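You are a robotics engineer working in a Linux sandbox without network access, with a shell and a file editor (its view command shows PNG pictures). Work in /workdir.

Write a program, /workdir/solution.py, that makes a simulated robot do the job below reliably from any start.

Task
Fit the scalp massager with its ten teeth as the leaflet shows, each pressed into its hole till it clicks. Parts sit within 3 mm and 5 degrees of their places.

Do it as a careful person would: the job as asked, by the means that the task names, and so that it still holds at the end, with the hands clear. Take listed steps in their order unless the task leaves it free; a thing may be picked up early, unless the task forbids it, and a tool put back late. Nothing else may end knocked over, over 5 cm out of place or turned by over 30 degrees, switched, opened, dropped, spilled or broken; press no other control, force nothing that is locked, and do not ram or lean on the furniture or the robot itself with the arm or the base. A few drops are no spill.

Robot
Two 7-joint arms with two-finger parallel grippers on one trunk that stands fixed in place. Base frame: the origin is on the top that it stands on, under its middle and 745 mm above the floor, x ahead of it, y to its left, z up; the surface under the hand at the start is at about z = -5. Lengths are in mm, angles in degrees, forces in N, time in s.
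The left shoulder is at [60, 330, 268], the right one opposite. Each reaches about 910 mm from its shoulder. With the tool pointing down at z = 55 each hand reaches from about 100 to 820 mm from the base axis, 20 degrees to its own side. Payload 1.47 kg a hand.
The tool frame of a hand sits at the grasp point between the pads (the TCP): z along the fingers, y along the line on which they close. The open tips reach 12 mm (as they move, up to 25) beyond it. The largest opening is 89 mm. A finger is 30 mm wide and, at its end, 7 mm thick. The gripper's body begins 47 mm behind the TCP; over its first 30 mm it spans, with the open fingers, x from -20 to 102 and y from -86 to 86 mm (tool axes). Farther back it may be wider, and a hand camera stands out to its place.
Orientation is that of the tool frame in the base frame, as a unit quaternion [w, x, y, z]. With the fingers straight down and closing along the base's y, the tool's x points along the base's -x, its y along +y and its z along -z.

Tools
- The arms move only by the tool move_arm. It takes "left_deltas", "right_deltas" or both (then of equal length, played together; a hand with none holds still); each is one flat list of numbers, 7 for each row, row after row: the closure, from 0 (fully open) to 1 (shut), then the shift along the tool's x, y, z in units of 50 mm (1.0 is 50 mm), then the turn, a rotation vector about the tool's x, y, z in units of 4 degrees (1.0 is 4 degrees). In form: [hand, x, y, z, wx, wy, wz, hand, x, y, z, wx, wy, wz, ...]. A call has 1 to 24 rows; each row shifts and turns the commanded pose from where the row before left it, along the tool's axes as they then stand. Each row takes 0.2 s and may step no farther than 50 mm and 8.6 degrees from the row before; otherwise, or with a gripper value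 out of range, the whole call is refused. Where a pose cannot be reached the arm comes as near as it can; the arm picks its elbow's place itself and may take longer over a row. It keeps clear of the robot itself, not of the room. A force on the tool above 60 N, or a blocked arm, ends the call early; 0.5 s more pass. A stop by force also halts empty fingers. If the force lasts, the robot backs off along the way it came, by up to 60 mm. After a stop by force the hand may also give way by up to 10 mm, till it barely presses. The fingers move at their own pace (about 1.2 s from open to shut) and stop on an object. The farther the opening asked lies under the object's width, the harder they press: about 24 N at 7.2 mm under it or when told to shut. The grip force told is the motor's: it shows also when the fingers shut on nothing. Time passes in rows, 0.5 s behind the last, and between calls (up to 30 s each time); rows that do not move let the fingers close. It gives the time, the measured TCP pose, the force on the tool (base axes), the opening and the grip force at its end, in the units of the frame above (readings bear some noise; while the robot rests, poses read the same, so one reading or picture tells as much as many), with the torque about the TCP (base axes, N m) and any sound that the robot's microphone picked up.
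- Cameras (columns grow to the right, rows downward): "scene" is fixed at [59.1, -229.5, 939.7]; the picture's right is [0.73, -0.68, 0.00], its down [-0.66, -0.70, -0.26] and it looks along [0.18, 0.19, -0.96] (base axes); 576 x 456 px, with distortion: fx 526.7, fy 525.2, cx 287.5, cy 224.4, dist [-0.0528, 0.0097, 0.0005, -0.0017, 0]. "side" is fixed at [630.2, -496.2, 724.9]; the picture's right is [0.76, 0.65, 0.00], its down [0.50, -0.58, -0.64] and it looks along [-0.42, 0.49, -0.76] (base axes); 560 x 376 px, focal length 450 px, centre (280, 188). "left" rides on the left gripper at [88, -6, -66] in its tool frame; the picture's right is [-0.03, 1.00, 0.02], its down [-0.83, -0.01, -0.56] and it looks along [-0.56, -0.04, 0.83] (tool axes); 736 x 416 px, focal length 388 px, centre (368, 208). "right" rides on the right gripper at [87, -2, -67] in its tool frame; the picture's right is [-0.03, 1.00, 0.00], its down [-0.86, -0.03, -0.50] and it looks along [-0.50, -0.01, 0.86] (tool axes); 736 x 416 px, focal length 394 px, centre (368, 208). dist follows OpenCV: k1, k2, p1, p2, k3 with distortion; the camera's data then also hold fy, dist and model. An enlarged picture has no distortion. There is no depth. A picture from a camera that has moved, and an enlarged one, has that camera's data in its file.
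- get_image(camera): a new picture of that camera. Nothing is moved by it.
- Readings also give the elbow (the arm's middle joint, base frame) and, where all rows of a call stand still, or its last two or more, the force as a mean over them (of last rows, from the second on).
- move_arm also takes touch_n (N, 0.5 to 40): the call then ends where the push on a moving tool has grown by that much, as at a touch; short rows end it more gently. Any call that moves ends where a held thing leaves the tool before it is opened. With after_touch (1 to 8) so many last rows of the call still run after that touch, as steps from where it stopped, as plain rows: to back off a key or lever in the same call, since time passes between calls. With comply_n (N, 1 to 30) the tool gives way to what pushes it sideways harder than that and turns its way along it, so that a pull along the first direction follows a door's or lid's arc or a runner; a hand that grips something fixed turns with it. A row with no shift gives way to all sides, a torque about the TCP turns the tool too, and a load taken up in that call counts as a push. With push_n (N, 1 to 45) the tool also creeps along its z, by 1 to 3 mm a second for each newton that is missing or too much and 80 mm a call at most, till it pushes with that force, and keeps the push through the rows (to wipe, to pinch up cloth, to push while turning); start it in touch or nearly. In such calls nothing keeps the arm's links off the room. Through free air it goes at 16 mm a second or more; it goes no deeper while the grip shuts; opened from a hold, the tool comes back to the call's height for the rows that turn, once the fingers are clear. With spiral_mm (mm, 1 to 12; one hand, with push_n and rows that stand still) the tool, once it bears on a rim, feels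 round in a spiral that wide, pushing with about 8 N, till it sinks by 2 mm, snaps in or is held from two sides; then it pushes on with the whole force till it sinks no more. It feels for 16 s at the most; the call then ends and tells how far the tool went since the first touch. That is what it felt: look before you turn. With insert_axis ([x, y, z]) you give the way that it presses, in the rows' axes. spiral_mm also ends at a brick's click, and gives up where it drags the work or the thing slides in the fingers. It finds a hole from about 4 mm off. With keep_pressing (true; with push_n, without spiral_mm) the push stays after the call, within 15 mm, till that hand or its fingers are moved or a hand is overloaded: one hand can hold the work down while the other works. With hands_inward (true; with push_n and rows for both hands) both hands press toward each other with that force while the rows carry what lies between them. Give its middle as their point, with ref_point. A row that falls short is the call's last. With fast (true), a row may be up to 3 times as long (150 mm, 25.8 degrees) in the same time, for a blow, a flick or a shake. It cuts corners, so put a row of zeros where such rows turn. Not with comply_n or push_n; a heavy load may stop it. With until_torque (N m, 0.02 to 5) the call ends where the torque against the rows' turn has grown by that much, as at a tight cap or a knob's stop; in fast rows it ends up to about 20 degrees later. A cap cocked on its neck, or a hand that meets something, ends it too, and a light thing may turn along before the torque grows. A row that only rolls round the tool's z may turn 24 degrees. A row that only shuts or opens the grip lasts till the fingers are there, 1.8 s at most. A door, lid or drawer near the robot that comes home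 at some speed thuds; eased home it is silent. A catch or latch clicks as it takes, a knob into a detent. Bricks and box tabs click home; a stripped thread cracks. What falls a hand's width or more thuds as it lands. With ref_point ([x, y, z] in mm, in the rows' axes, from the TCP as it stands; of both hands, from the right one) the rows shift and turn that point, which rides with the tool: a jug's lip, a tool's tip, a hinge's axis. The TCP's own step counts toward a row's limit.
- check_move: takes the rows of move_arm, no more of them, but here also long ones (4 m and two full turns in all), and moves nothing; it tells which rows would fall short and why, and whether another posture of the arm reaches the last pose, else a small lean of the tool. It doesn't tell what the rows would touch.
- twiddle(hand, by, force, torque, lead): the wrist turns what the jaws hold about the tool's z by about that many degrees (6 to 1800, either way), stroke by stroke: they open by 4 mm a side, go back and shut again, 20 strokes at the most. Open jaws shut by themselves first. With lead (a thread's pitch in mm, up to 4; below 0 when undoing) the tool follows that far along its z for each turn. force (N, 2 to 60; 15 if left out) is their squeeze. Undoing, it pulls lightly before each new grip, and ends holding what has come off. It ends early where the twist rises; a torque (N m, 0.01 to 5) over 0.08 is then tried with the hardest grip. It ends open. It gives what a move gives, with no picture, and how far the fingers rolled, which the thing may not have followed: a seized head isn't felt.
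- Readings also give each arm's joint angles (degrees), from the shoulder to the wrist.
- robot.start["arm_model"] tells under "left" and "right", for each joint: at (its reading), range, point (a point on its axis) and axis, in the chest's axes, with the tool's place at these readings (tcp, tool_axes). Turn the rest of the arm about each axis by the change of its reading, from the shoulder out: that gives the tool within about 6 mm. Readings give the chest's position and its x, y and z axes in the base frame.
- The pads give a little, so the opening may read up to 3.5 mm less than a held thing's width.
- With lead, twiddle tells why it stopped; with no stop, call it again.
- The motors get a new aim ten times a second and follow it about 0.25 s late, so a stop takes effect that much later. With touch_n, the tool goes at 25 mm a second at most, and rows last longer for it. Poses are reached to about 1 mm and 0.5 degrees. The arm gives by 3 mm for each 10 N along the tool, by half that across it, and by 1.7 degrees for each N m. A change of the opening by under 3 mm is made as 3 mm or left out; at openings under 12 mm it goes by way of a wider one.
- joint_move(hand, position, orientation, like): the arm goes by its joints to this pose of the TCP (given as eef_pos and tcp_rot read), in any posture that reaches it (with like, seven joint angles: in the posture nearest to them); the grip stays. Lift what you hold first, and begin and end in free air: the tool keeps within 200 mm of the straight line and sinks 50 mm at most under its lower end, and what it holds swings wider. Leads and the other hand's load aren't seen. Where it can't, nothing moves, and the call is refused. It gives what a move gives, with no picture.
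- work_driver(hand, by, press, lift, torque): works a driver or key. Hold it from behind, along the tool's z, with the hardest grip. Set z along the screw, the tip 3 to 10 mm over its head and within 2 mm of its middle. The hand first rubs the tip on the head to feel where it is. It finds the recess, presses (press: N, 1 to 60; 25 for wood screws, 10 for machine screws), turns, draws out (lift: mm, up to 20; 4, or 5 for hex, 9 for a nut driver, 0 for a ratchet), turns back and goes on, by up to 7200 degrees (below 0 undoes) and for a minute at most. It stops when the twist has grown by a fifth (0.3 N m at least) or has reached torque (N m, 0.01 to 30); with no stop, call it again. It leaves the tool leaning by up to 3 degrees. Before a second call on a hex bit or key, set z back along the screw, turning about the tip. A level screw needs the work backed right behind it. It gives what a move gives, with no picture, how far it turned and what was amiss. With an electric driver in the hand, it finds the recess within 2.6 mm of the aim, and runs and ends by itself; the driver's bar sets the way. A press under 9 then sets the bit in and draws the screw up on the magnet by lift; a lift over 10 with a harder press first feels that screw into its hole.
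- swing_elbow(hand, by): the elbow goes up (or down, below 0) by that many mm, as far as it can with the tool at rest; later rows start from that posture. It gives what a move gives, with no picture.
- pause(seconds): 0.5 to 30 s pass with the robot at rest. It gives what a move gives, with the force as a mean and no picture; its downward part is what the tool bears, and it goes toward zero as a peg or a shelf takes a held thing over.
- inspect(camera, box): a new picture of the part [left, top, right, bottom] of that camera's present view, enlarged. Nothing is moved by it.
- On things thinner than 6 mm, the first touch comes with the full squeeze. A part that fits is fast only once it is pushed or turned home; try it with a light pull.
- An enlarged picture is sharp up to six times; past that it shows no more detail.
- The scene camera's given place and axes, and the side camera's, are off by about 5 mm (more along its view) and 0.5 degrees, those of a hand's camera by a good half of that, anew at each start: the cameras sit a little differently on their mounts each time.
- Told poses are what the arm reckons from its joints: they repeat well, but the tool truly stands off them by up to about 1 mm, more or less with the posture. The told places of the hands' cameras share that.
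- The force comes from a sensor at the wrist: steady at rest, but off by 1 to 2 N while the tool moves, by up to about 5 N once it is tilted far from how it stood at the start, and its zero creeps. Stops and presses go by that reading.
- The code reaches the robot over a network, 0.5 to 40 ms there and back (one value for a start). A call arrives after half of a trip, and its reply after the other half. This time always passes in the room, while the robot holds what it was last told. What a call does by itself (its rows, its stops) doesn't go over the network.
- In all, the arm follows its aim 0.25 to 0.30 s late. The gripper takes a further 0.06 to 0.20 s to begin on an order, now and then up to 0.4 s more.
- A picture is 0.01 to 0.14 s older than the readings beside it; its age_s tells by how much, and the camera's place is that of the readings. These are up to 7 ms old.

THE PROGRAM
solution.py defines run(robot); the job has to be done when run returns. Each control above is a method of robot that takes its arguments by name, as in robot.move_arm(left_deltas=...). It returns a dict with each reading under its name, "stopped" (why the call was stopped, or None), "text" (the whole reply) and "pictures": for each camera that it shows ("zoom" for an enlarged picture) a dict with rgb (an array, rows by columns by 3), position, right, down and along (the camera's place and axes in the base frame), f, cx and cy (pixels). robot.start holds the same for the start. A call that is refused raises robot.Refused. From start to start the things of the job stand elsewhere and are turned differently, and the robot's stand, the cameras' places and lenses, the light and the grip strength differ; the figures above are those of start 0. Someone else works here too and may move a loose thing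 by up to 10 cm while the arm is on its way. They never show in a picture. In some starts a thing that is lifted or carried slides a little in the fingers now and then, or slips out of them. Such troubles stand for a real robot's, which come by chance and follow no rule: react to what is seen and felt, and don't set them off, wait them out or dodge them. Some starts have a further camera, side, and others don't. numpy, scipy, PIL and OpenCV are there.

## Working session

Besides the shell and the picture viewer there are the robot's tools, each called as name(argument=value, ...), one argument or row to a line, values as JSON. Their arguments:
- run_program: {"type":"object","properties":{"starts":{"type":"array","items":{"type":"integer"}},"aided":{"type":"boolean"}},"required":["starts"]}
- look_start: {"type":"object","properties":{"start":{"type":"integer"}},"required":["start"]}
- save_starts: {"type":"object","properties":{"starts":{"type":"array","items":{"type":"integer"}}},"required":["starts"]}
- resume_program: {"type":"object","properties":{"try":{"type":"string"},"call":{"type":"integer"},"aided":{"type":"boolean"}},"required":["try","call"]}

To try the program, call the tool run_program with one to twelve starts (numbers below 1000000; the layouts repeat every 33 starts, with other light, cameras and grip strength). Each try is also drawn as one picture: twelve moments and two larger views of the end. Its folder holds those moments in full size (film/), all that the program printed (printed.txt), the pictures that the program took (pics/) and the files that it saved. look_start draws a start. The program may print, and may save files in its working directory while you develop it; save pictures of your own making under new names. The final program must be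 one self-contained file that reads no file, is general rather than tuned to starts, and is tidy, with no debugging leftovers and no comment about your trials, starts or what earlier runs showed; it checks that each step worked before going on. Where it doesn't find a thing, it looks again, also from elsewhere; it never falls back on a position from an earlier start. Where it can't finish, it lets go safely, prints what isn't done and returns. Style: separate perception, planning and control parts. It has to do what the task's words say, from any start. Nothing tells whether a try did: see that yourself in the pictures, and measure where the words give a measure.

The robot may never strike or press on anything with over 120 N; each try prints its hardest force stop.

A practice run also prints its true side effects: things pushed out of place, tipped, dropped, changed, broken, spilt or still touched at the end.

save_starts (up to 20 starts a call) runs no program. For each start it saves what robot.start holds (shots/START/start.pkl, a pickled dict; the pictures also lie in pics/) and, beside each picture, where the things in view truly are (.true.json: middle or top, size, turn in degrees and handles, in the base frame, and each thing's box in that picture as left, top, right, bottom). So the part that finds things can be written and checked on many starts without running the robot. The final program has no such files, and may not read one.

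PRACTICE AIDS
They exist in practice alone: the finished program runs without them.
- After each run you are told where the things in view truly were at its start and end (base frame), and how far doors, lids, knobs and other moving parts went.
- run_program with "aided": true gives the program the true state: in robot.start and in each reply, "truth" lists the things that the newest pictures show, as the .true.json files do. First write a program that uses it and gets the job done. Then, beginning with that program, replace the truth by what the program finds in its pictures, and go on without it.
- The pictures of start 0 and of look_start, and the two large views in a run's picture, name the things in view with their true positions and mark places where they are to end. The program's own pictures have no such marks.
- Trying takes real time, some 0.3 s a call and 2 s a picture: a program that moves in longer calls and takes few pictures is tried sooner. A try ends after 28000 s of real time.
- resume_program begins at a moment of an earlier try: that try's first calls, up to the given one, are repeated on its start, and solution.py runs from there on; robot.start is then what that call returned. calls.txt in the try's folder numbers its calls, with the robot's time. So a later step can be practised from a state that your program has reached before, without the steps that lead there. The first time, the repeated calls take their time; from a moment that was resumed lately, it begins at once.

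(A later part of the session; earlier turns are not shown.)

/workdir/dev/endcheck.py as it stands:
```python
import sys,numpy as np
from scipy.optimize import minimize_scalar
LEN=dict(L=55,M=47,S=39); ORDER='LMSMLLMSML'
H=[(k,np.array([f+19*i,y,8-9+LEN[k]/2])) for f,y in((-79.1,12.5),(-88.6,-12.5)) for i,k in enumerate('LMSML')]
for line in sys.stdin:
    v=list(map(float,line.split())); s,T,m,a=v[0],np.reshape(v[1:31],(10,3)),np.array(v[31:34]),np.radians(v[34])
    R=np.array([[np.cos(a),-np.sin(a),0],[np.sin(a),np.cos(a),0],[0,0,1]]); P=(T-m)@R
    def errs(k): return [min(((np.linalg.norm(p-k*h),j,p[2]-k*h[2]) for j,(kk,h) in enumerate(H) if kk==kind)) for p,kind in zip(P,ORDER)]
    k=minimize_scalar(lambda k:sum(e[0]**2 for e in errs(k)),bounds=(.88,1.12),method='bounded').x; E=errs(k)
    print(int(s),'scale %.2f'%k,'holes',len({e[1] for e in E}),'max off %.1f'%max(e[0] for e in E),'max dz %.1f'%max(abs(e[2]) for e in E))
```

View /workdir/runs/046_start446/film.png

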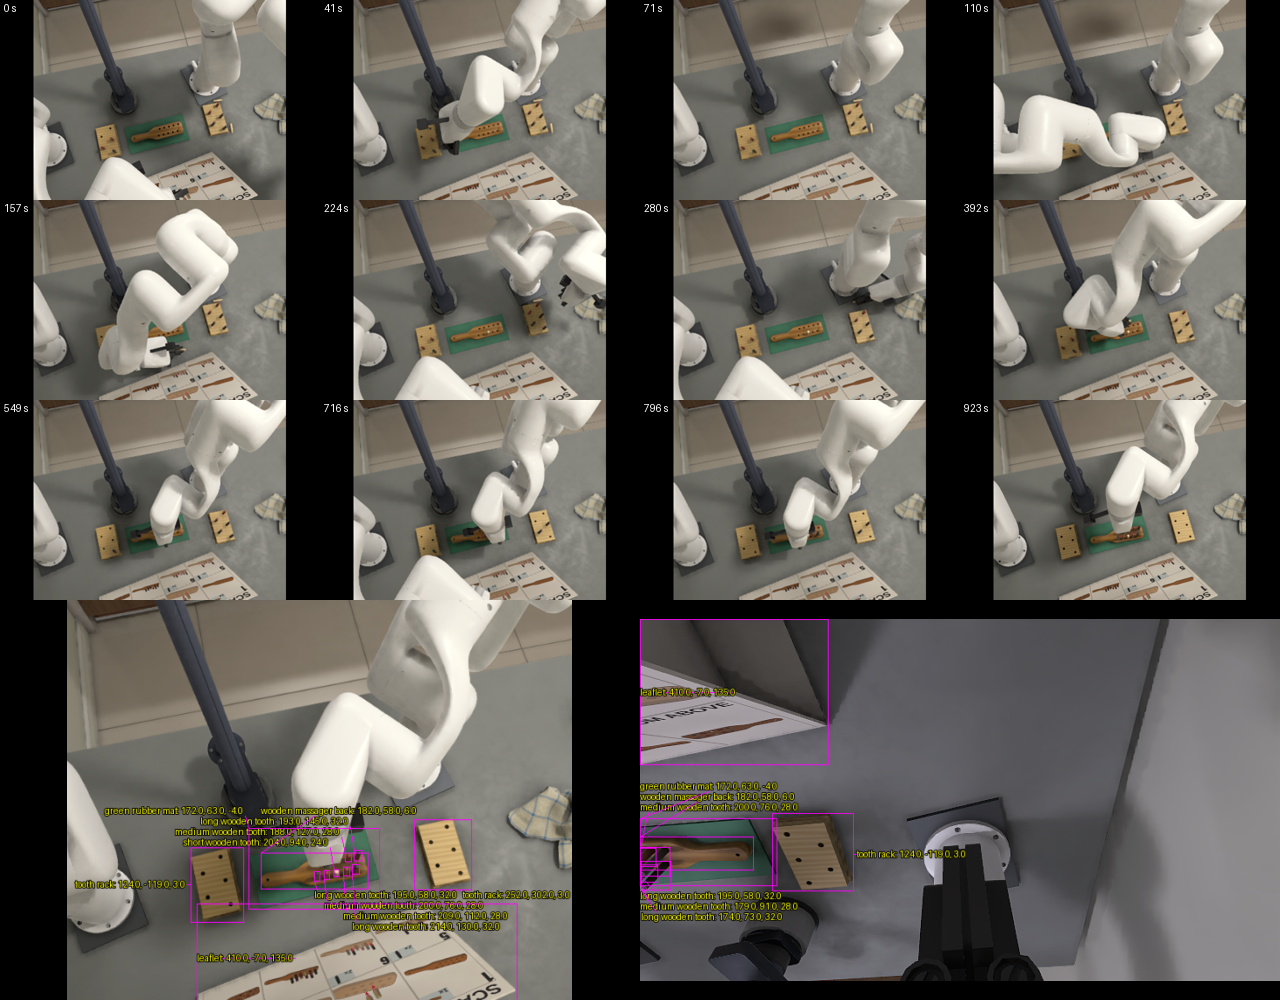

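run_program(
  starts=[448,449,450,451,452,453,454,455,456,457,458],
)

```text
start 448: the program ran to its end; ended at 623 s after 433 calls; force stops 0; side effects: none; picture: runs/047_start448/film.png
truly, at the start (base frame, mm): long wooden tooth middle [176.0, -104.0, 26.0], turned -121.0 degrees; medium wooden tooth middle [325.0, 323.0, 23.0], turned 70.0 degrees; short wooden tooth middle [209.0, 263.0, -4.0], turned -68.0 degrees; medium wooden tooth middle [263.0, -79.0, 23.0], turned 7.0 degrees; long wooden tooth middle [280.0, 325.0, 26.0], turned -166.0 degrees; long wooden tooth middle [252.0, -121.0, 26.0], turned -177.0 degrees; medium wooden tooth middle [301.0, 287.0, 23.0], turned -5.0 degrees; short wooden tooth middle [201.0, 334.0, -4.0], turned -99.0 degrees; medium wooden tooth middle [220.0, -91.0, 23.0], turned -22.0 degrees; long wooden tooth middle [208.0, -134.0, 26.0], turned -94.0 degrees; leaflet middle [482.0, -27.0, 117.0], turned -100.0 degrees; wooden massager back middle [279.0, 106.0, 2.0], turned -92.0 degrees; green rubber mat middle [279.0, 105.0, -7.0], turned -92.0 degrees; muslin middle [326.0, 590.0, 12.0], its own corners [[399.0, 529.0, -8.0], [385.0, 643.0, -7.0], [281.0, 647.0, -8.0], [280.0, 469.0, -8.0]], 21% lying open; tooth rack middle [225.0, -109.0, 0.0], turned -74.0 degrees; tooth rack middle [279.0, 307.0, 0.0], turned -92.0 degrees
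truly, at the end (base frame, mm): long wooden tooth middle [296.0, 109.0, 27.0], turned 53.0 degrees; medium wooden tooth middle [277.0, 173.0, 24.0], turned -9.0 degrees; short wooden tooth middle [299.0, 145.0, 20.0], turned -64.0 degrees; medium wooden tooth middle [300.0, 162.0, 24.0], turned 35.0 degrees; long wooden tooth middle [273.0, 120.0, 27.0], turned 100.0 degrees; long wooden tooth middle [301.0, 180.0, 27.0], turned -150.0 degrees; medium wooden tooth middle [275.0, 138.0, 24.0], turned -82.0 degrees; short wooden tooth middle [276.0, 155.0, 20.0], turned -79.0 degrees; medium wooden tooth middle [297.0, 127.0, 24.0], turned -162.0 degrees; long wooden tooth middle [278.0, 191.0, 27.0], turned 111.0 degrees; wooden massager back middle [284.0, 107.0, 2.0], turned -94.0 degrees; green rubber mat middle [279.0, 105.0, -7.0], turned -92.0 degrees; tooth rack middle [279.0, 307.0, 0.0], turned -92.0 degrees; leaflet middle [482.0, -27.0, 117.0], turned -100.0 degrees; tooth rack middle [225.0, -109.0, 0.0], turned -74.0 degrees
All ten teeth have clicked home.

start 449: the program ran to its end; ended at 433 s after 345 calls; force stops 0; side effects: none; picture: runs/047_start449/film.png
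truly, at the start (base frame, mm): long wooden tooth middle [297.0, 32.0, 36.0], turned 41.0 degrees; medium wooden tooth middle [331.0, -379.0, 32.0], turned 8.0 degrees; short wooden tooth middle [318.0, 76.0, 28.0], turned 4.0 degrees; medium wooden tooth middle [219.0, 65.0, 32.0], turned -2.0 degrees; long wooden tooth middle [268.0, 70.0, 36.0], turned -98.0 degrees; long wooden tooth middle [380.0, -371.0, 36.0], turned -142.0 degrees; medium wooden tooth middle [349.0, -334.0, 32.0], turned 70.0 degrees; short wooden tooth middle [179.0, 45.0, 2.0], turned -81.0 degrees; medium wooden tooth middle [398.0, -326.0, 32.0], turned -69.0 degrees; long wooden tooth middle [300.0, -342.0, 36.0], turned 138.0 degrees; leaflet middle [537.0, -239.0, 127.0], turned -78.0 degrees; tooth rack middle [352.0, -355.0, 7.0], turned -81.0 degrees; tooth rack middle [270.0, 50.0, 7.0], turned -84.0 degrees; wooden massager back middle [310.0, -155.0, 10.0], turned -79.0 degrees; green rubber mat middle [311.0, -156.0, -1.0], turned -79.0 degrees; muslin middle [257.0, 333.0, 18.0], its own corners [[344.0, 293.0, -2.0], [299.0, 399.0, -1.0], [198.0, 375.0, -2.0], [244.0, 203.0, -2.0]], 21% lying open
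truly, at the end (base frame, mm): long wooden tooth middle [312.0, -70.0, 37.0], turned -159.0 degrees; medium wooden tooth middle [294.0, -123.0, 33.0], turned -58.0 degrees; short wooden tooth middle [291.0, -103.0, 29.0], turned -30.0 degrees; medium wooden tooth middle [322.0, -128.0, 33.0], turned -82.0 degrees; long wooden tooth middle [284.0, -65.0, 37.0], turned 118.0 degrees; long wooden tooth middle [325.0, -148.0, 37.0], turned 152.0 degrees; medium wooden tooth middle [288.0, -84.0, 33.0], turned -158.0 degrees; short wooden tooth middle [318.0, -109.0, 29.0], turned 142.0 degrees; medium wooden tooth middle [315.0, -89.0, 33.0], turned -31.0 degrees; long wooden tooth middle [298.0, -142.0, 37.0], turned 57.0 degrees; wooden massager back middle [313.0, -153.0, 10.0], turned -80.0 degrees; green rubber mat middle [311.0, -156.0, -1.0], turned -79.0 degrees; tooth rack middle [270.0, 50.0, 7.0], turned -84.0 degrees; leaflet middle [537.0, -239.0, 127.0], turned -78.0 degrees; tooth rack middle [352.0, -355.0, 7.0], turned -81.0 degrees; muslin middle [257.0, 333.0, 18.0], its own corners [[344.0, 293.0, -2.0], [299.0, 399.0, -1.0], [198.0, 375.0, -2.0], [244.0, 203.0, -2.0]], 21% lying open
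All ten teeth have clicked home.

start 450: the program ran to its end; ended at 774 s after 484 calls; force stops 0; side effects: none; picture: runs/047_start450/film.png
truly, at the start (base frame, mm): long wooden tooth middle [266.0, 328.0, 34.0], turned -170.0 degrees; medium wooden tooth middle [273.0, 282.0, 30.0], turned 113.0 degrees; short wooden tooth middle [340.0, 265.0, 2.0], turned -103.0 degrees; medium wooden tooth middle [309.0, 310.0, 30.0], turned 29.0 degrees; long wooden tooth middle [208.0, -119.0, 34.0], turned 41.0 degrees; long wooden tooth middle [222.0, 346.0, 34.0], turned 146.0 degrees; medium wooden tooth middle [167.0, -95.0, 30.0], turned 67.0 degrees; short wooden tooth middle [219.0, 270.0, 2.0], turned 162.0 degrees; medium wooden tooth middle [168.0, -141.0, 30.0], turned 168.0 degrees; long wooden tooth middle [229.0, 300.0, 34.0], turned -161.0 degrees; leaflet middle [434.0, -27.0, 124.0], turned -92.0 degrees; muslin middle [375.0, 577.0, 18.0], its own corners [[438.0, 504.0, -2.0], [442.0, 619.0, -1.0], [339.0, 640.0, -2.0], [310.0, 464.0, -2.0]], 21% lying open; tooth rack middle [258.0, 310.0, 7.0], turned -112.0 degrees; wooden massager back middle [232.0, 99.0, 9.0], turned -111.0 degrees; green rubber mat middle [231.0, 98.0, -1.0], turned -111.0 degrees
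truly, at the end (base frame, mm): long wooden tooth middle [245.0, 95.0, 36.0], turned 62.0 degrees; medium wooden tooth middle [248.0, 165.0, 32.0], turned -1.0 degrees; short wooden tooth middle [260.0, 130.0, 28.0], turned -113.0 degrees; medium wooden tooth middle [252.0, 113.0, 32.0], turned -84.0 degrees; long wooden tooth middle [274.0, 164.0, 36.0], turned 50.0 degrees; long wooden tooth middle [255.0, 182.0, 36.0], turned 18.0 degrees; medium wooden tooth middle [267.0, 147.0, 32.0], turned 15.0 degrees; short wooden tooth middle [240.0, 148.0, 28.0], turned -145.0 degrees; medium wooden tooth middle [233.0, 131.0, 32.0], turned 11.0 degrees; long wooden tooth middle [226.0, 113.0, 36.0], turned 88.0 degrees; wooden massager back middle [233.0, 97.0, 9.0], turned -112.0 degrees; green rubber mat middle [231.0, 98.0, -1.0], turned -111.0 degrees; leaflet middle [434.0, -27.0, 124.0], turned -92.0 degrees; tooth rack middle [158.0, -112.0, 7.0], turned -120.0 degrees; tooth rack middle [274.0, 346.0, 7.0], turned -112.0 degrees
All ten teeth have clicked home.

start 451: the program ran to its end; ended at 735 s after 465 calls; force stops 0; side effects: none; picture: runs/047_start451/film.png
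truly, at the start (base frame, mm): long wooden tooth middle [298.0, 9.0, 38.0], turned -52.0 degrees; medium wooden tooth middle [323.0, -32.0, 34.0], turned 122.0 degrees; short wooden tooth middle [283.0, 354.0, 5.0], turned -96.0 degrees; medium wooden tooth middle [308.0, 427.0, 34.0], turned -129.0 degrees; long wooden tooth middle [210.0, 413.0, 38.0], turned 102.0 degrees; long wooden tooth middle [347.0, 9.0, 38.0], turned -2.0 degrees; medium wooden tooth middle [289.0, 383.0, 34.0], turned -59.0 degrees; short wooden tooth middle [310.0, 324.0, 5.0], turned -81.0 degrees; medium wooden tooth middle [259.0, 420.0, 34.0], turned 53.0 degrees; long wooden tooth middle [240.0, 376.0, 38.0], turned -150.0 degrees; yellow coarse sieve middle [1.0, 804.0, 11.0], turned -85.0 degrees; orange rice basket middle [81.0, 858.0, 20.0], turned -37.0 degrees; leaflet middle [552.0, 203.0, 128.0], turned -83.0 degrees; tooth rack middle [298.0, -12.0, 9.0], turned -90.0 degrees; wooden massager back middle [280.0, 183.0, 12.0], turned -90.0 degrees; green rubber mat middle [280.0, 182.0, 2.0], turned -90.0 degrees
truly, at the end (base frame, mm): long wooden tooth middle [295.0, 265.0, 39.0], turned -143.0 degrees; medium wooden tooth middle [295.0, 246.0, 35.0], turned -60.0 degrees; short wooden tooth middle [269.0, 236.0, 31.0], turned 59.0 degrees; medium wooden tooth middle [294.0, 206.0, 35.0], turned 108.0 degrees; long wooden tooth middle [268.0, 197.0, 39.0], turned -34.0 degrees; long wooden tooth middle [293.0, 187.0, 39.0], turned -107.0 degrees; medium wooden tooth middle [269.0, 256.0, 35.0], turned -165.0 degrees; short wooden tooth middle [294.0, 226.0, 31.0], turned -46.0 degrees; medium wooden tooth middle [268.0, 217.0, 35.0], turned -70.0 degrees; long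 wooden tooth middle [269.0, 275.0, 39.0], turned 90.0 degrees; wooden massager back middle [280.0, 184.0, 12.0], turned -91.0 degrees; green rubber mat middle [280.0, 182.0, 2.0], turned -90.0 degrees; yellow coarse sieve middle [1.0, 804.0, 11.0], turned -85.0 degrees; tooth rack middle [298.0, -12.0, 9.0], turned -90.0 degrees; orange rice basket middle [81.0, 858.0, 20.0], turned -37.0 degrees; leaflet middle [552.0, 203.0, 128.0], turned -83.0 degrees
All ten teeth have clicked home.

start 452: the program ran to its end; ended at 732 s after 488 calls; force stops 0; side effects: none; picture: runs/047_start452/film.png
truly, at the start (base frame, mm): long wooden tooth middle [168.0, 174.0, 33.0], turned -161.0 degrees; medium wooden tooth middle [214.0, 161.0, 29.0], turned -1.0 degrees; short wooden tooth middle [56.0, -157.0, 25.0], turned -104.0 degrees; medium wooden tooth middle [109.0, -219.0, 29.0], turned -82.0 degrees; long wooden tooth middle [100.0, -173.0, 33.0], turned -74.0 degrees; long wooden tooth middle [247.0, 192.0, 33.0], turned 171.0 degrees; medium wooden tooth middle [156.0, 218.0, 29.0], turned -147.0 degrees; short wooden tooth middle [119.0, 233.0, 1.0], turned 82.0 degrees; medium wooden tooth middle [201.0, 205.0, 29.0], turned 10.0 degrees; long wooden tooth middle [145.0, -190.0, 33.0], turned 114.0 degrees; leaflet middle [400.0, 59.0, 122.0], turned -108.0 degrees; tooth rack middle [196.0, 186.0, 5.0], turned -106.0 degrees; muslin middle [270.0, 483.0, 17.0], its own corners [[335.0, 412.0, -4.0], [336.0, 528.0, -3.0], [233.0, 545.0, -4.0], [209.0, 369.0, -4.0]], 21% lying open
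truly, at the end (base frame, mm): long wooden tooth middle [144.0, 16.0, 34.0], turned 156.0 degrees; medium wooden tooth middle [156.0, 71.0, 30.0], turned 62.0 degrees; short wooden tooth middle [130.0, 67.0, 26.0], turned -131.0 degrees; medium wooden tooth middle [126.0, 49.0, 30.0], turned 176.0 degrees; long wooden tooth middle [122.0, 30.0, 34.0], turned -72.0 degrees; long wooden tooth middle [160.0, 90.0, 34.0], turned -49.0 degrees; medium wooden tooth middle [134.0, 86.0, 30.0], turned -24.0 degrees; short wooden tooth middle [152.0, 53.0, 26.0], turned 175.0 degrees; medium wooden tooth middle [148.0, 35.0, 30.0], turned -91.0 degrees; long wooden tooth middle [138.0, 104.0, 34.0], turned 132.0 degrees; wooden massager back middle [131.0, 15.0, 8.0], turned -102.0 degrees; green rubber mat middle [130.0, 12.0, -2.0], turned -102.0 degrees; tooth rack middle [234.0, 191.0, 5.0], turned -105.0 degrees; tooth rack middle [94.0, -192.0, 5.0], turned -110.0 degrees; leaflet middle [400.0, 59.0, 122.0], turned -108.0 degrees; yellow coarse sieve middle [5.0, 720.0, 7.0], turned -105.0 degrees
At hole 3 of the far row: the right arm was stopped on its way (stopped in row 14 (right hand): the held thing left the tool; the commanded pose is now the measured one).
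At hole 3 of the far row: the tooth slipped out of the fingers.
At hole 3 of the far row: the fingers did not get the loose tooth.
All ten teeth have clicked home.

start 453: the program ran to its end; ended at 548 s after 397 calls; force stops 0; side effects: none; picture: runs/047_start453/film.png
truly, at the start (base frame, mm): long wooden tooth middle [202.0, 102.0, 36.0], turned 175.0 degrees; medium wooden tooth middle [168.0, -354.0, 31.0], turned 47.0 degrees; short wooden tooth middle [238.0, 2.0, 2.0], turned -9.0 degrees; medium wooden tooth middle [250.0, 95.0, 31.0], turned -58.0 degrees; long wooden tooth middle [265.0, -347.0, 36.0], turned -103.0 degrees; long wooden tooth middle [243.0, -390.0, 36.0], turned 10.0 degrees; medium wooden tooth middle [220.0, 58.0, 31.0], turned 153.0 degrees; short wooden tooth middle [172.0, 65.0, 27.0], turned -80.0 degrees; medium wooden tooth middle [216.0, -351.0, 31.0], turned 78.0 degrees; long wooden tooth middle [195.0, -393.0, 36.0], turned -67.0 degrees; leaflet middle [476.0, -112.0, 121.0], turned -109.0 degrees; wooden massager back middle [203.0, -152.0, 9.0], turned -89.0 degrees; tooth rack middle [199.0, 82.0, 7.0], turned -98.0 degrees; green rubber mat middle [203.0, -153.0, -1.0], turned -89.0 degrees
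truly, at the end (base frame, mm): long wooden tooth middle [217.0, -71.0, 36.0], turned -49.0 degrees; medium wooden tooth middle [191.0, -120.0, 32.0], turned 153.0 degrees; short wooden tooth middle [217.0, -110.0, 28.0], turned -1.0 degrees; medium wooden tooth middle [217.0, -129.0, 32.0], turned -119.0 degrees; long wooden tooth middle [217.0, -149.0, 36.0], turned 1.0 degrees; long wooden tooth middle [191.0, -62.0, 36.0], turned 115.0 degrees; medium wooden tooth middle [217.0, -91.0, 32.0], turned 4.0 degrees; short wooden tooth middle [191.0, -100.0, 28.0], turned -123.0 degrees; medium wooden tooth middle [191.0, -81.0, 32.0], turned 167.0 degrees; long wooden tooth middle [191.0, -139.0, 36.0], turned 53.0 degrees; wooden massager back middle [204.0, -152.0, 9.0], turned -90.0 degrees; green rubber mat middle [203.0, -153.0, -1.0], turned -89.0 degrees; tooth rack middle [199.0, 82.0, 7.0], turned -98.0 degrees; tooth rack middle [218.0, -371.0, 7.0], turned -86.0 degrees; leaflet middle [476.0, -112.0, 121.0], turned -109.0 degrees
All ten teeth have clicked home.

start 454: the program ran to its end; ended at 820 s after 507 calls; force stops 0; side effects: none; picture: runs/047_start454/film.png
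truly, at the start (base frame, mm): long wooden tooth middle [174.0, 200.0, 31.0], turned -61.0 degrees; medium wooden tooth middle [55.0, -172.0, 27.0], turned -36.0 degrees; short wooden tooth middle [180.0, 269.0, -2.0], turned -180.0 degrees; medium wooden tooth middle [153.0, -168.0, 27.0], turned -9.0 degrees; long wooden tooth middle [150.0, 241.0, 31.0], turned -158.0 degrees; long wooden tooth middle [130.0, -210.0, 31.0], turned -128.0 degrees; medium wooden tooth middle [199.0, 240.0, 27.0], turned -45.0 degrees; short wooden tooth middle [217.0, 118.0, -2.0], turned 109.0 degrees; medium wooden tooth middle [81.0, -212.0, 27.0], turned 10.0 degrees; long wooden tooth middle [104.0, -170.0, 31.0], turned -153.0 degrees; leaflet middle [352.0, 108.0, 133.0], turned -99.0 degrees; muslin middle [215.0, 511.0, 14.0], its own corners [[285.0, 446.0, -6.0], [276.0, 561.0, -6.0], [172.0, 570.0, -6.0], [163.0, 392.0, -6.0]], 21% lying open; small steel beaker middle [133.0, 658.0, 18.0], turned -83.0 degrees; tooth rack middle [150.0, 220.0, 3.0], turned -91.0 degrees; orange rice basket middle [34.0, 650.0, 12.0], turned -134.0 degrees
truly, at the end (base frame, mm): long wooden tooth middle [137.0, 109.0, 32.0], turned -99.0 degrees; medium wooden tooth middle [110.0, 103.0, 28.0], turned -15.0 degrees; short wooden tooth middle [108.0, 83.0, 24.0], turned 83.0 degrees; medium wooden tooth middle [134.0, 90.0, 28.0], turned -168.0 degrees; long wooden tooth middle [102.0, 45.0, 32.0], turned -21.0 degrees; long wooden tooth middle [113.0, 122.0, 32.0], turned 73.0 degrees; medium wooden tooth middle [129.0, 51.0, 28.0], turned -144.0 degrees; short wooden tooth middle [132.0, 70.0, 24.0], turned -38.0 degrees; medium wooden tooth middle [105.0, 64.0, 28.0], turned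 -102.0 degrees; long wooden tooth middle [126.0, 32.0, 32.0], turned 82.0 degrees; wooden massager back middle [113.0, 30.0, 5.0], turned -98.0 degrees; green rubber mat middle [115.0, 30.0, -5.0], turned -97.0 degrees; yellow coarse sieve middle [-69.0, 743.0, 5.0], turned -96.0 degrees; tooth rack middle [150.0, 220.0, 3.0], turned -91.0 degrees; leaflet middle [352.0, 108.0, 133.0], turned -99.0 degrees; tooth rack middle [105.0, -190.0, 3.0], turned -88.0 degrees
All ten teeth have clicked home.

start 455: the program ran to its end; ended at 727 s after 453 calls; force stops 0; side effects: none; picture: runs/047_start455/film.png
truly, at the start (base frame, mm): long wooden tooth middle [215.0, 318.0, 32.0], turned 5.0 degrees; medium wooden tooth middle [252.0, -63.0, 28.0], turned 175.0 degrees; short wooden tooth middle [337.0, 305.0, -3.0], turned -122.0 degrees; medium wooden tooth middle [265.0, 307.0, 28.0], turned -116.0 degrees; long wooden tooth middle [250.0, 355.0, 32.0], turned -84.0 degrees; long wooden tooth middle [225.0, -105.0, 32.0], turned 91.0 degrees; medium wooden tooth middle [173.0, -103.0, 28.0], turned 3.0 degrees; short wooden tooth middle [149.0, -59.0, 23.0], turned -157.0 degrees; medium wooden tooth middle [201.0, -61.0, 28.0], turned 110.0 degrees; long wooden tooth middle [301.0, 342.0, 32.0], turned -92.0 degrees; leaflet middle [469.0, 98.0, 118.0], turned -91.0 degrees; muslin middle [326.0, 594.0, 13.0], its own corners [[395.0, 528.0, -8.0], [389.0, 643.0, -7.0], [285.0, 654.0, -8.0], [272.0, 476.0, -8.0]], 21% lying open; wooden massager back middle [216.0, 116.0, 4.0], turned -98.0 degrees; green rubber mat middle [216.0, 115.0, -6.0], turned -98.0 degrees; tooth rack middle [200.0, -83.0, 2.0], turned -93.0 degrees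; tooth rack middle [245.0, 334.0, 2.0], turned -104.0 degrees
truly, at the end (base frame, mm): long wooden tooth middle [205.0, 131.0, 33.0], turned -93.0 degrees; medium wooden tooth middle [239.0, 178.0, 29.0], turned -166.0 degrees; short wooden tooth middle [236.0, 157.0, 25.0], turned -114.0 degrees; medium wooden tooth middle [214.0, 192.0, 29.0], turned 176.0 degrees; long wooden tooth middle [217.0, 212.0, 33.0], turned 177.0 degrees; long wooden tooth middle [242.0, 198.0, 33.0], turned -53.0 degrees; medium wooden tooth middle [208.0, 151.0, 29.0], turned -126.0 degrees; short wooden tooth middle [211.0, 171.0, 25.0], turned 103.0 degrees; medium wooden tooth middle [233.0, 137.0, 29.0], turned -79.0 degrees; long wooden tooth middle [230.0, 117.0, 33.0], turned 154.0 degrees; wooden massager back middle [216.0, 115.0, 4.0], turned -99.0 degrees; green rubber mat middle [216.0, 115.0, -6.0], turned -98.0 degrees; tooth rack middle [245.0, 334.0, 2.0], turned -104.0 degrees; leaflet middle [469.0, 98.0, 118.0], turned -91.0 degrees; tooth rack middle [200.0, -83.0, 2.0], turned -93.0 degrees
All ten teeth have clicked home.

start 456: the program ran to its end; ended at 797 s after 527 calls; force stops 0; side effects: none; picture: runs/047_start456/film.png
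truly, at the start (base frame, mm): long wooden tooth middle [210.0, -8.0, 37.0], turned -93.0 degrees; medium wooden tooth middle [246.0, 439.0, 33.0], turned -145.0 degrees; short wooden tooth middle [258.0, 392.0, 4.0], turned -8.0 degrees; medium wooden tooth middle [150.0, 419.0, 33.0], turned -124.0 degrees; long wooden tooth middle [198.0, 429.0, 37.0], turned -62.0 degrees; long wooden tooth middle [166.0, 464.0, 37.0], turned -77.0 degrees; medium wooden tooth middle [224.0, 37.0, 33.0], turned 34.0 degrees; short wooden tooth middle [89.0, 454.0, 4.0], turned -97.0 degrees; medium wooden tooth middle [258.0, 3.0, 33.0], turned 127.0 degrees; long wooden tooth middle [214.0, 474.0, 37.0], turned 101.0 degrees; leaflet middle [487.0, 181.0, 131.0], turned -89.0 degrees; orange rice basket middle [4.0, 811.0, 19.0], turned -125.0 degrees; muslin middle [191.0, 723.0, 20.0], its own corners [[275.0, 678.0, 0.0], [238.0, 787.0, 0.0], [135.0, 769.0, 0.0], [171.0, 595.0, 0.0]], 21% lying open; small steel beaker middle [46.0, 883.0, 26.0], turned -53.0 degrees; tooth rack middle [253.0, 23.0, 9.0], turned 104.0 degrees; yellow coarse sieve middle [-102.0, 805.0, 10.0], turned -73.0 degrees
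truly, at the end (base frame, mm): long wooden tooth middle [252.0, 313.0, 38.0], turned -164.0 degrees; medium wooden tooth middle [228.0, 301.0, 34.0], turned -66.0 degrees; short wooden tooth middle [255.0, 274.0, 30.0], turned -15.0 degrees; medium wooden tooth middle [230.0, 263.0, 34.0], turned 120.0 degrees; long wooden tooth middle [231.0, 243.0, 38.0], turned -179.0 degrees; long wooden tooth middle [226.0, 321.0, 38.0], turned -72.0 degrees; medium wooden tooth middle [254.0, 293.0, 34.0], turned 63.0 degrees; short wooden tooth middle [229.0, 282.0, 30.0], turned -99.0 degrees; medium wooden tooth middle [256.0, 255.0, 34.0], turned 41.0 degrees; long wooden tooth middle [257.0, 235.0, 38.0], turned -31.0 degrees; wooden massager back middle [245.0, 231.0, 11.0], turned -86.0 degrees; green rubber mat middle [242.0, 230.0, 1.0], turned -85.0 degrees; leaflet middle [487.0, 181.0, 131.0], turned -89.0 degrees; tooth rack middle [194.0, 449.0, 9.0], turned 102.0 degrees; tooth rack middle [253.0, 23.0, 9.0], turned 104.0 degrees; yellow coarse sieve middle [-102.0, 805.0, 10.0], turned -73.0 degrees
All ten teeth have clicked home.

start 457: the program ran to its end; ended at 820 s after 507 calls; force stops 0; side effects: none; picture: runs/047_start457/film.png
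truly, at the start (base frame, mm): long wooden tooth middle [219.0, 365.0, 30.0], turned -130.0 degrees; medium wooden tooth middle [215.0, -93.0, 26.0], turned -53.0 degrees; short wooden tooth middle [255.0, 288.0, -2.0], turned 0.0 degrees; medium wooden tooth middle [244.0, -56.0, 26.0], turned -27.0 degrees; long wooden tooth middle [148.0, -45.0, 30.0], turned -132.0 degrees; long wooden tooth middle [267.0, 359.0, 30.0], turned 122.0 degrees; medium wooden tooth middle [238.0, 322.0, 26.0], turned 33.0 degrees; short wooden tooth middle [224.0, 459.0, -2.0], turned 97.0 degrees; medium wooden tooth middle [196.0, -51.0, 26.0], turned 144.0 degrees; long wooden tooth middle [167.0, -88.0, 30.0], turned 116.0 degrees; leaflet middle [481.0, 218.0, 131.0], turned -94.0 degrees; yellow coarse sieve middle [6.0, 780.0, 5.0], turned -80.0 degrees; orange rice basket middle [110.0, 835.0, 12.0], turned -60.0 degrees; small steel beaker middle [222.0, 767.0, 20.0], turned -67.0 degrees; teal soaking cup middle [199.0, 916.0, 16.0], turned -145.0 degrees; muslin middle [277.0, 627.0, 14.0], its own corners [[350.0, 565.0, -7.0], [337.0, 680.0, -6.0], [232.0, 684.0, -7.0], [230.0, 506.0, -7.0]], 21% lying open
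truly, at the end (base frame, mm): long wooden tooth middle [188.0, 156.0, 31.0], turned 116.0 degrees; medium wooden tooth middle [195.0, 213.0, 27.0], turned 155.0 degrees; short wooden tooth middle [193.0, 194.0, 23.0], turned -97.0 degrees; medium wooden tooth middle [219.0, 201.0, 27.0], turned -20.0 degrees; long wooden tooth middle [221.0, 219.0, 31.0], turned 87.0 degrees; long wooden tooth middle [198.0, 232.0, 31.0], turned 10.0 degrees; medium wooden tooth middle [191.0, 175.0, 27.0], turned -50.0 degrees; short wooden tooth middle [217.0, 182.0, 23.0], turned 37.0 degrees; medium wooden tooth middle [214.0, 163.0, 27.0], turned 5.0 degrees; long wooden tooth middle [212.0, 144.0, 31.0], turned -42.0 degrees; wooden massager back middle [199.0, 142.0, 5.0], turned -97.0 degrees; green rubber mat middle [196.0, 142.0, -5.0], turned -95.0 degrees; yellow coarse sieve middle [6.0, 780.0, 5.0], turned -80.0 degrees; tooth rack middle [214.0, 346.0, 2.0], turned -99.0 degrees; tooth rack middle [193.0, -71.0, 2.0], turned -97.0 degrees; leaflet middle [481.0, 218.0, 131.0], turned -94.0 degrees
All ten teeth have clicked home.

start 458: the program ran to its end; ended at 654 s after 460 calls; force stops 0; side effects: none; picture: runs/047_start458/film.png
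truly, at the start (base frame, mm): long wooden tooth middle [314.0, -205.0, 32.0], turned -132.0 degrees; medium wooden tooth middle [270.0, -192.0, 28.0], turned -77.0 degrees; short wooden tooth middle [258.0, -259.0, 1.0], turned -162.0 degrees; medium wooden tooth middle [279.0, -236.0, 28.0], turned 91.0 degrees; long wooden tooth middle [600.0, -515.0, 32.0], turned -141.0 degrees; long wooden tooth middle [348.0, -173.0, 32.0], turned 107.0 degrees; medium wooden tooth middle [555.0, -513.0, 28.0], turned -36.0 degrees; short wooden tooth middle [303.0, -102.0, 1.0], turned -26.0 degrees; medium wooden tooth middle [575.0, -554.0, 28.0], turned 55.0 degrees; long wooden tooth middle [305.0, -160.0, 32.0], turned -151.0 degrees; wooden massager back middle [439.0, -334.0, 8.0], turned -42.0 degrees; green rubber mat middle [440.0, -334.0, -2.0], turned -42.0 degrees; tooth rack middle [584.0, -504.0, 5.0], turned 146.0 degrees; leaflet middle [638.0, -202.0, 136.0], turned -34.0 degrees; tooth rack middle [300.0, -190.0, 5.0], turned 132.0 degrees; muslin middle [126.0, 43.0, 17.0], its own corners [[221.0, 55.0, -3.0], [127.0, 122.0, -3.0], [53.0, 48.0, -3.0], [183.0, -73.0, -3.0]], 21% lying open
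truly, at the end (base frame, mm): long wooden tooth middle [367.0, -285.0, 34.0], turned -55.0 degrees; medium wooden tooth middle [380.0, -297.0, 30.0], turned 48.0 degrees; short wooden tooth middle [394.0, -310.0, 26.0], turned 78.0 degrees; medium wooden tooth middle [408.0, -322.0, 30.0], turned 21.0 degrees; long wooden tooth middle [421.0, -334.0, 34.0], turned 73.0 degrees; long wooden tooth middle [445.0, -323.0, 34.0], turned -86.0 degrees; medium wooden tooth middle [403.0, -286.0, 30.0], turned -50.0 degrees; short wooden tooth middle [417.0, -298.0, 26.0], turned 139.0 degrees; medium wooden tooth middle [431.0, -310.0, 30.0], turned 161.0 degrees; long wooden tooth middle [390.0, -273.0, 34.0], turned -92.0 degrees; wooden massager back middle [439.0, -334.0, 8.0], turned -42.0 degrees; green rubber mat middle [440.0, -334.0, -2.0], turned -42.0 degrees; leaflet middle [638.0, -202.0, 136.0], turned -34.0 degrees; tooth rack middle [307.0, -153.0, 5.0], turned 133.0 degrees; tooth rack middle [584.0, -505.0, 5.0], turned 147.0 degrees; muslin middle [126.0, 43.0, 17.0], its own corners [[221.0, 55.0, -3.0], [127.0, 122.0, -3.0], [53.0, 48.0, -3.0], [183.0, -73.0, -3.0]], 21% lying open
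At hole 3 of the near row: the fingers did not get the loose tooth.
At hole 3 of the near row: the fingers did not get the loose tooth.
All ten teeth have clicked home.
```

```bash
cd /workdir; md5sum solution.py dev/final_v2.py; ls runs | tail -1; cd dev; python endcheck.py <<'E'
448 296 109 27 277 173 24 299 145 20 300 162 24 273 120 27 301 180 27 275 138 24 276 155 20 297 127 24 278 191 27 284 107 2 -94
449 312 -70 37 294 -123 33 291 -103 29 322 -128 33 284 -65 37 325 -148 37 288 -84 33 318 -109 29 315 -89 33 298 -142 37 313 -153 10 -80
450 245 95 36 248 165 32 260 130 28 252 113 32 274 164 36 255 182 36 267 147 32 240 148 28 233 131 32 226 113 36 233 97 9 -112
451 295 265 39 295 246 35 269 236 31 294 206 35 268 197 39 293 187 39 269 256 35 294 226 31 268 217 35 269 275 39 280 184 12 -91
452 144 16 34 156 71 30 130 67 26 126 49 30 122 30 34 160 90 34 134 86 30 152 53 26 148 35 30 138 104 34 131 15 8 -102
453 217 -71 36 191 -120 32 217 -110 28 217 -129 32 217 -149 36 191 -62 36 217 -91 32 191 -100 28 191 -81 32 191 -139 36 204 -152 9 -90
454 137 109 32 110 103 28 108 83 24 134 90 28 102 45 32 113 122 32 129 51 28 132 70 24 105 64 28 126 32 32 113 30 5 -98
455 205 131 33 239 178 29 236 157 25 214 192 29 217 212 33 242 198 33 208 151 29 211 171 25 233 137 29 230 117 33 216 115 4 -99
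456 252 313 38 228 301 34 255 274 30 230 263 34 231 243 38 226 321 38 254 293 34 229 282 30 256 255 34 257 235 38 245 231 11 -86
457 188 156 31 195 213 27 193 194 23 219 201 27 221 219 31 198 232 31 191 175 27 217 182 23 214 163 27 212 144 31 199 142 5 -97
458 367 -285 34 380 -297 30 394 -310 26 408 -322 30 421 -334 34 445 -323 34 403 -286 30 417 -298 26 431 -310 30 390 -273 34 439 -334 8 -42
E
```

```text
1eddb1878263a2e98ef7c8d3ccac56c7  solution.py
1eddb1878263a2e98ef7c8d3ccac56c7  dev/final_v2.py
047_start458
448 scale 0.94 holes 10 max off 1.1 max dz 0.8
449 scale 1.04 holes 10 max off 0.7 max dz 0.4
450 scale 0.99 holes 10 max off 1.4 max dz 0.8
451 scale 1.03 holes 10 max off 1.2 max dz 0.2
452 scale 1.00 holes 10 max off 1.1 max dz 0.5
453 scale 1.02 holes 10 max off 0.5 max dz 0.1
454 scale 1.03 holes 10 max off 0.7 max dz 0.3
455 scale 1.09 holes 10 max off 1.0 max dz 0.8
456 scale 1.03 holes 10 max off 0.8 max dz 0.2
457 scale 1.00 holes 10 max off 1.0 max dz 0.6
458 scale 0.98 holes 10 max off 1.1 max dz 0.1
```

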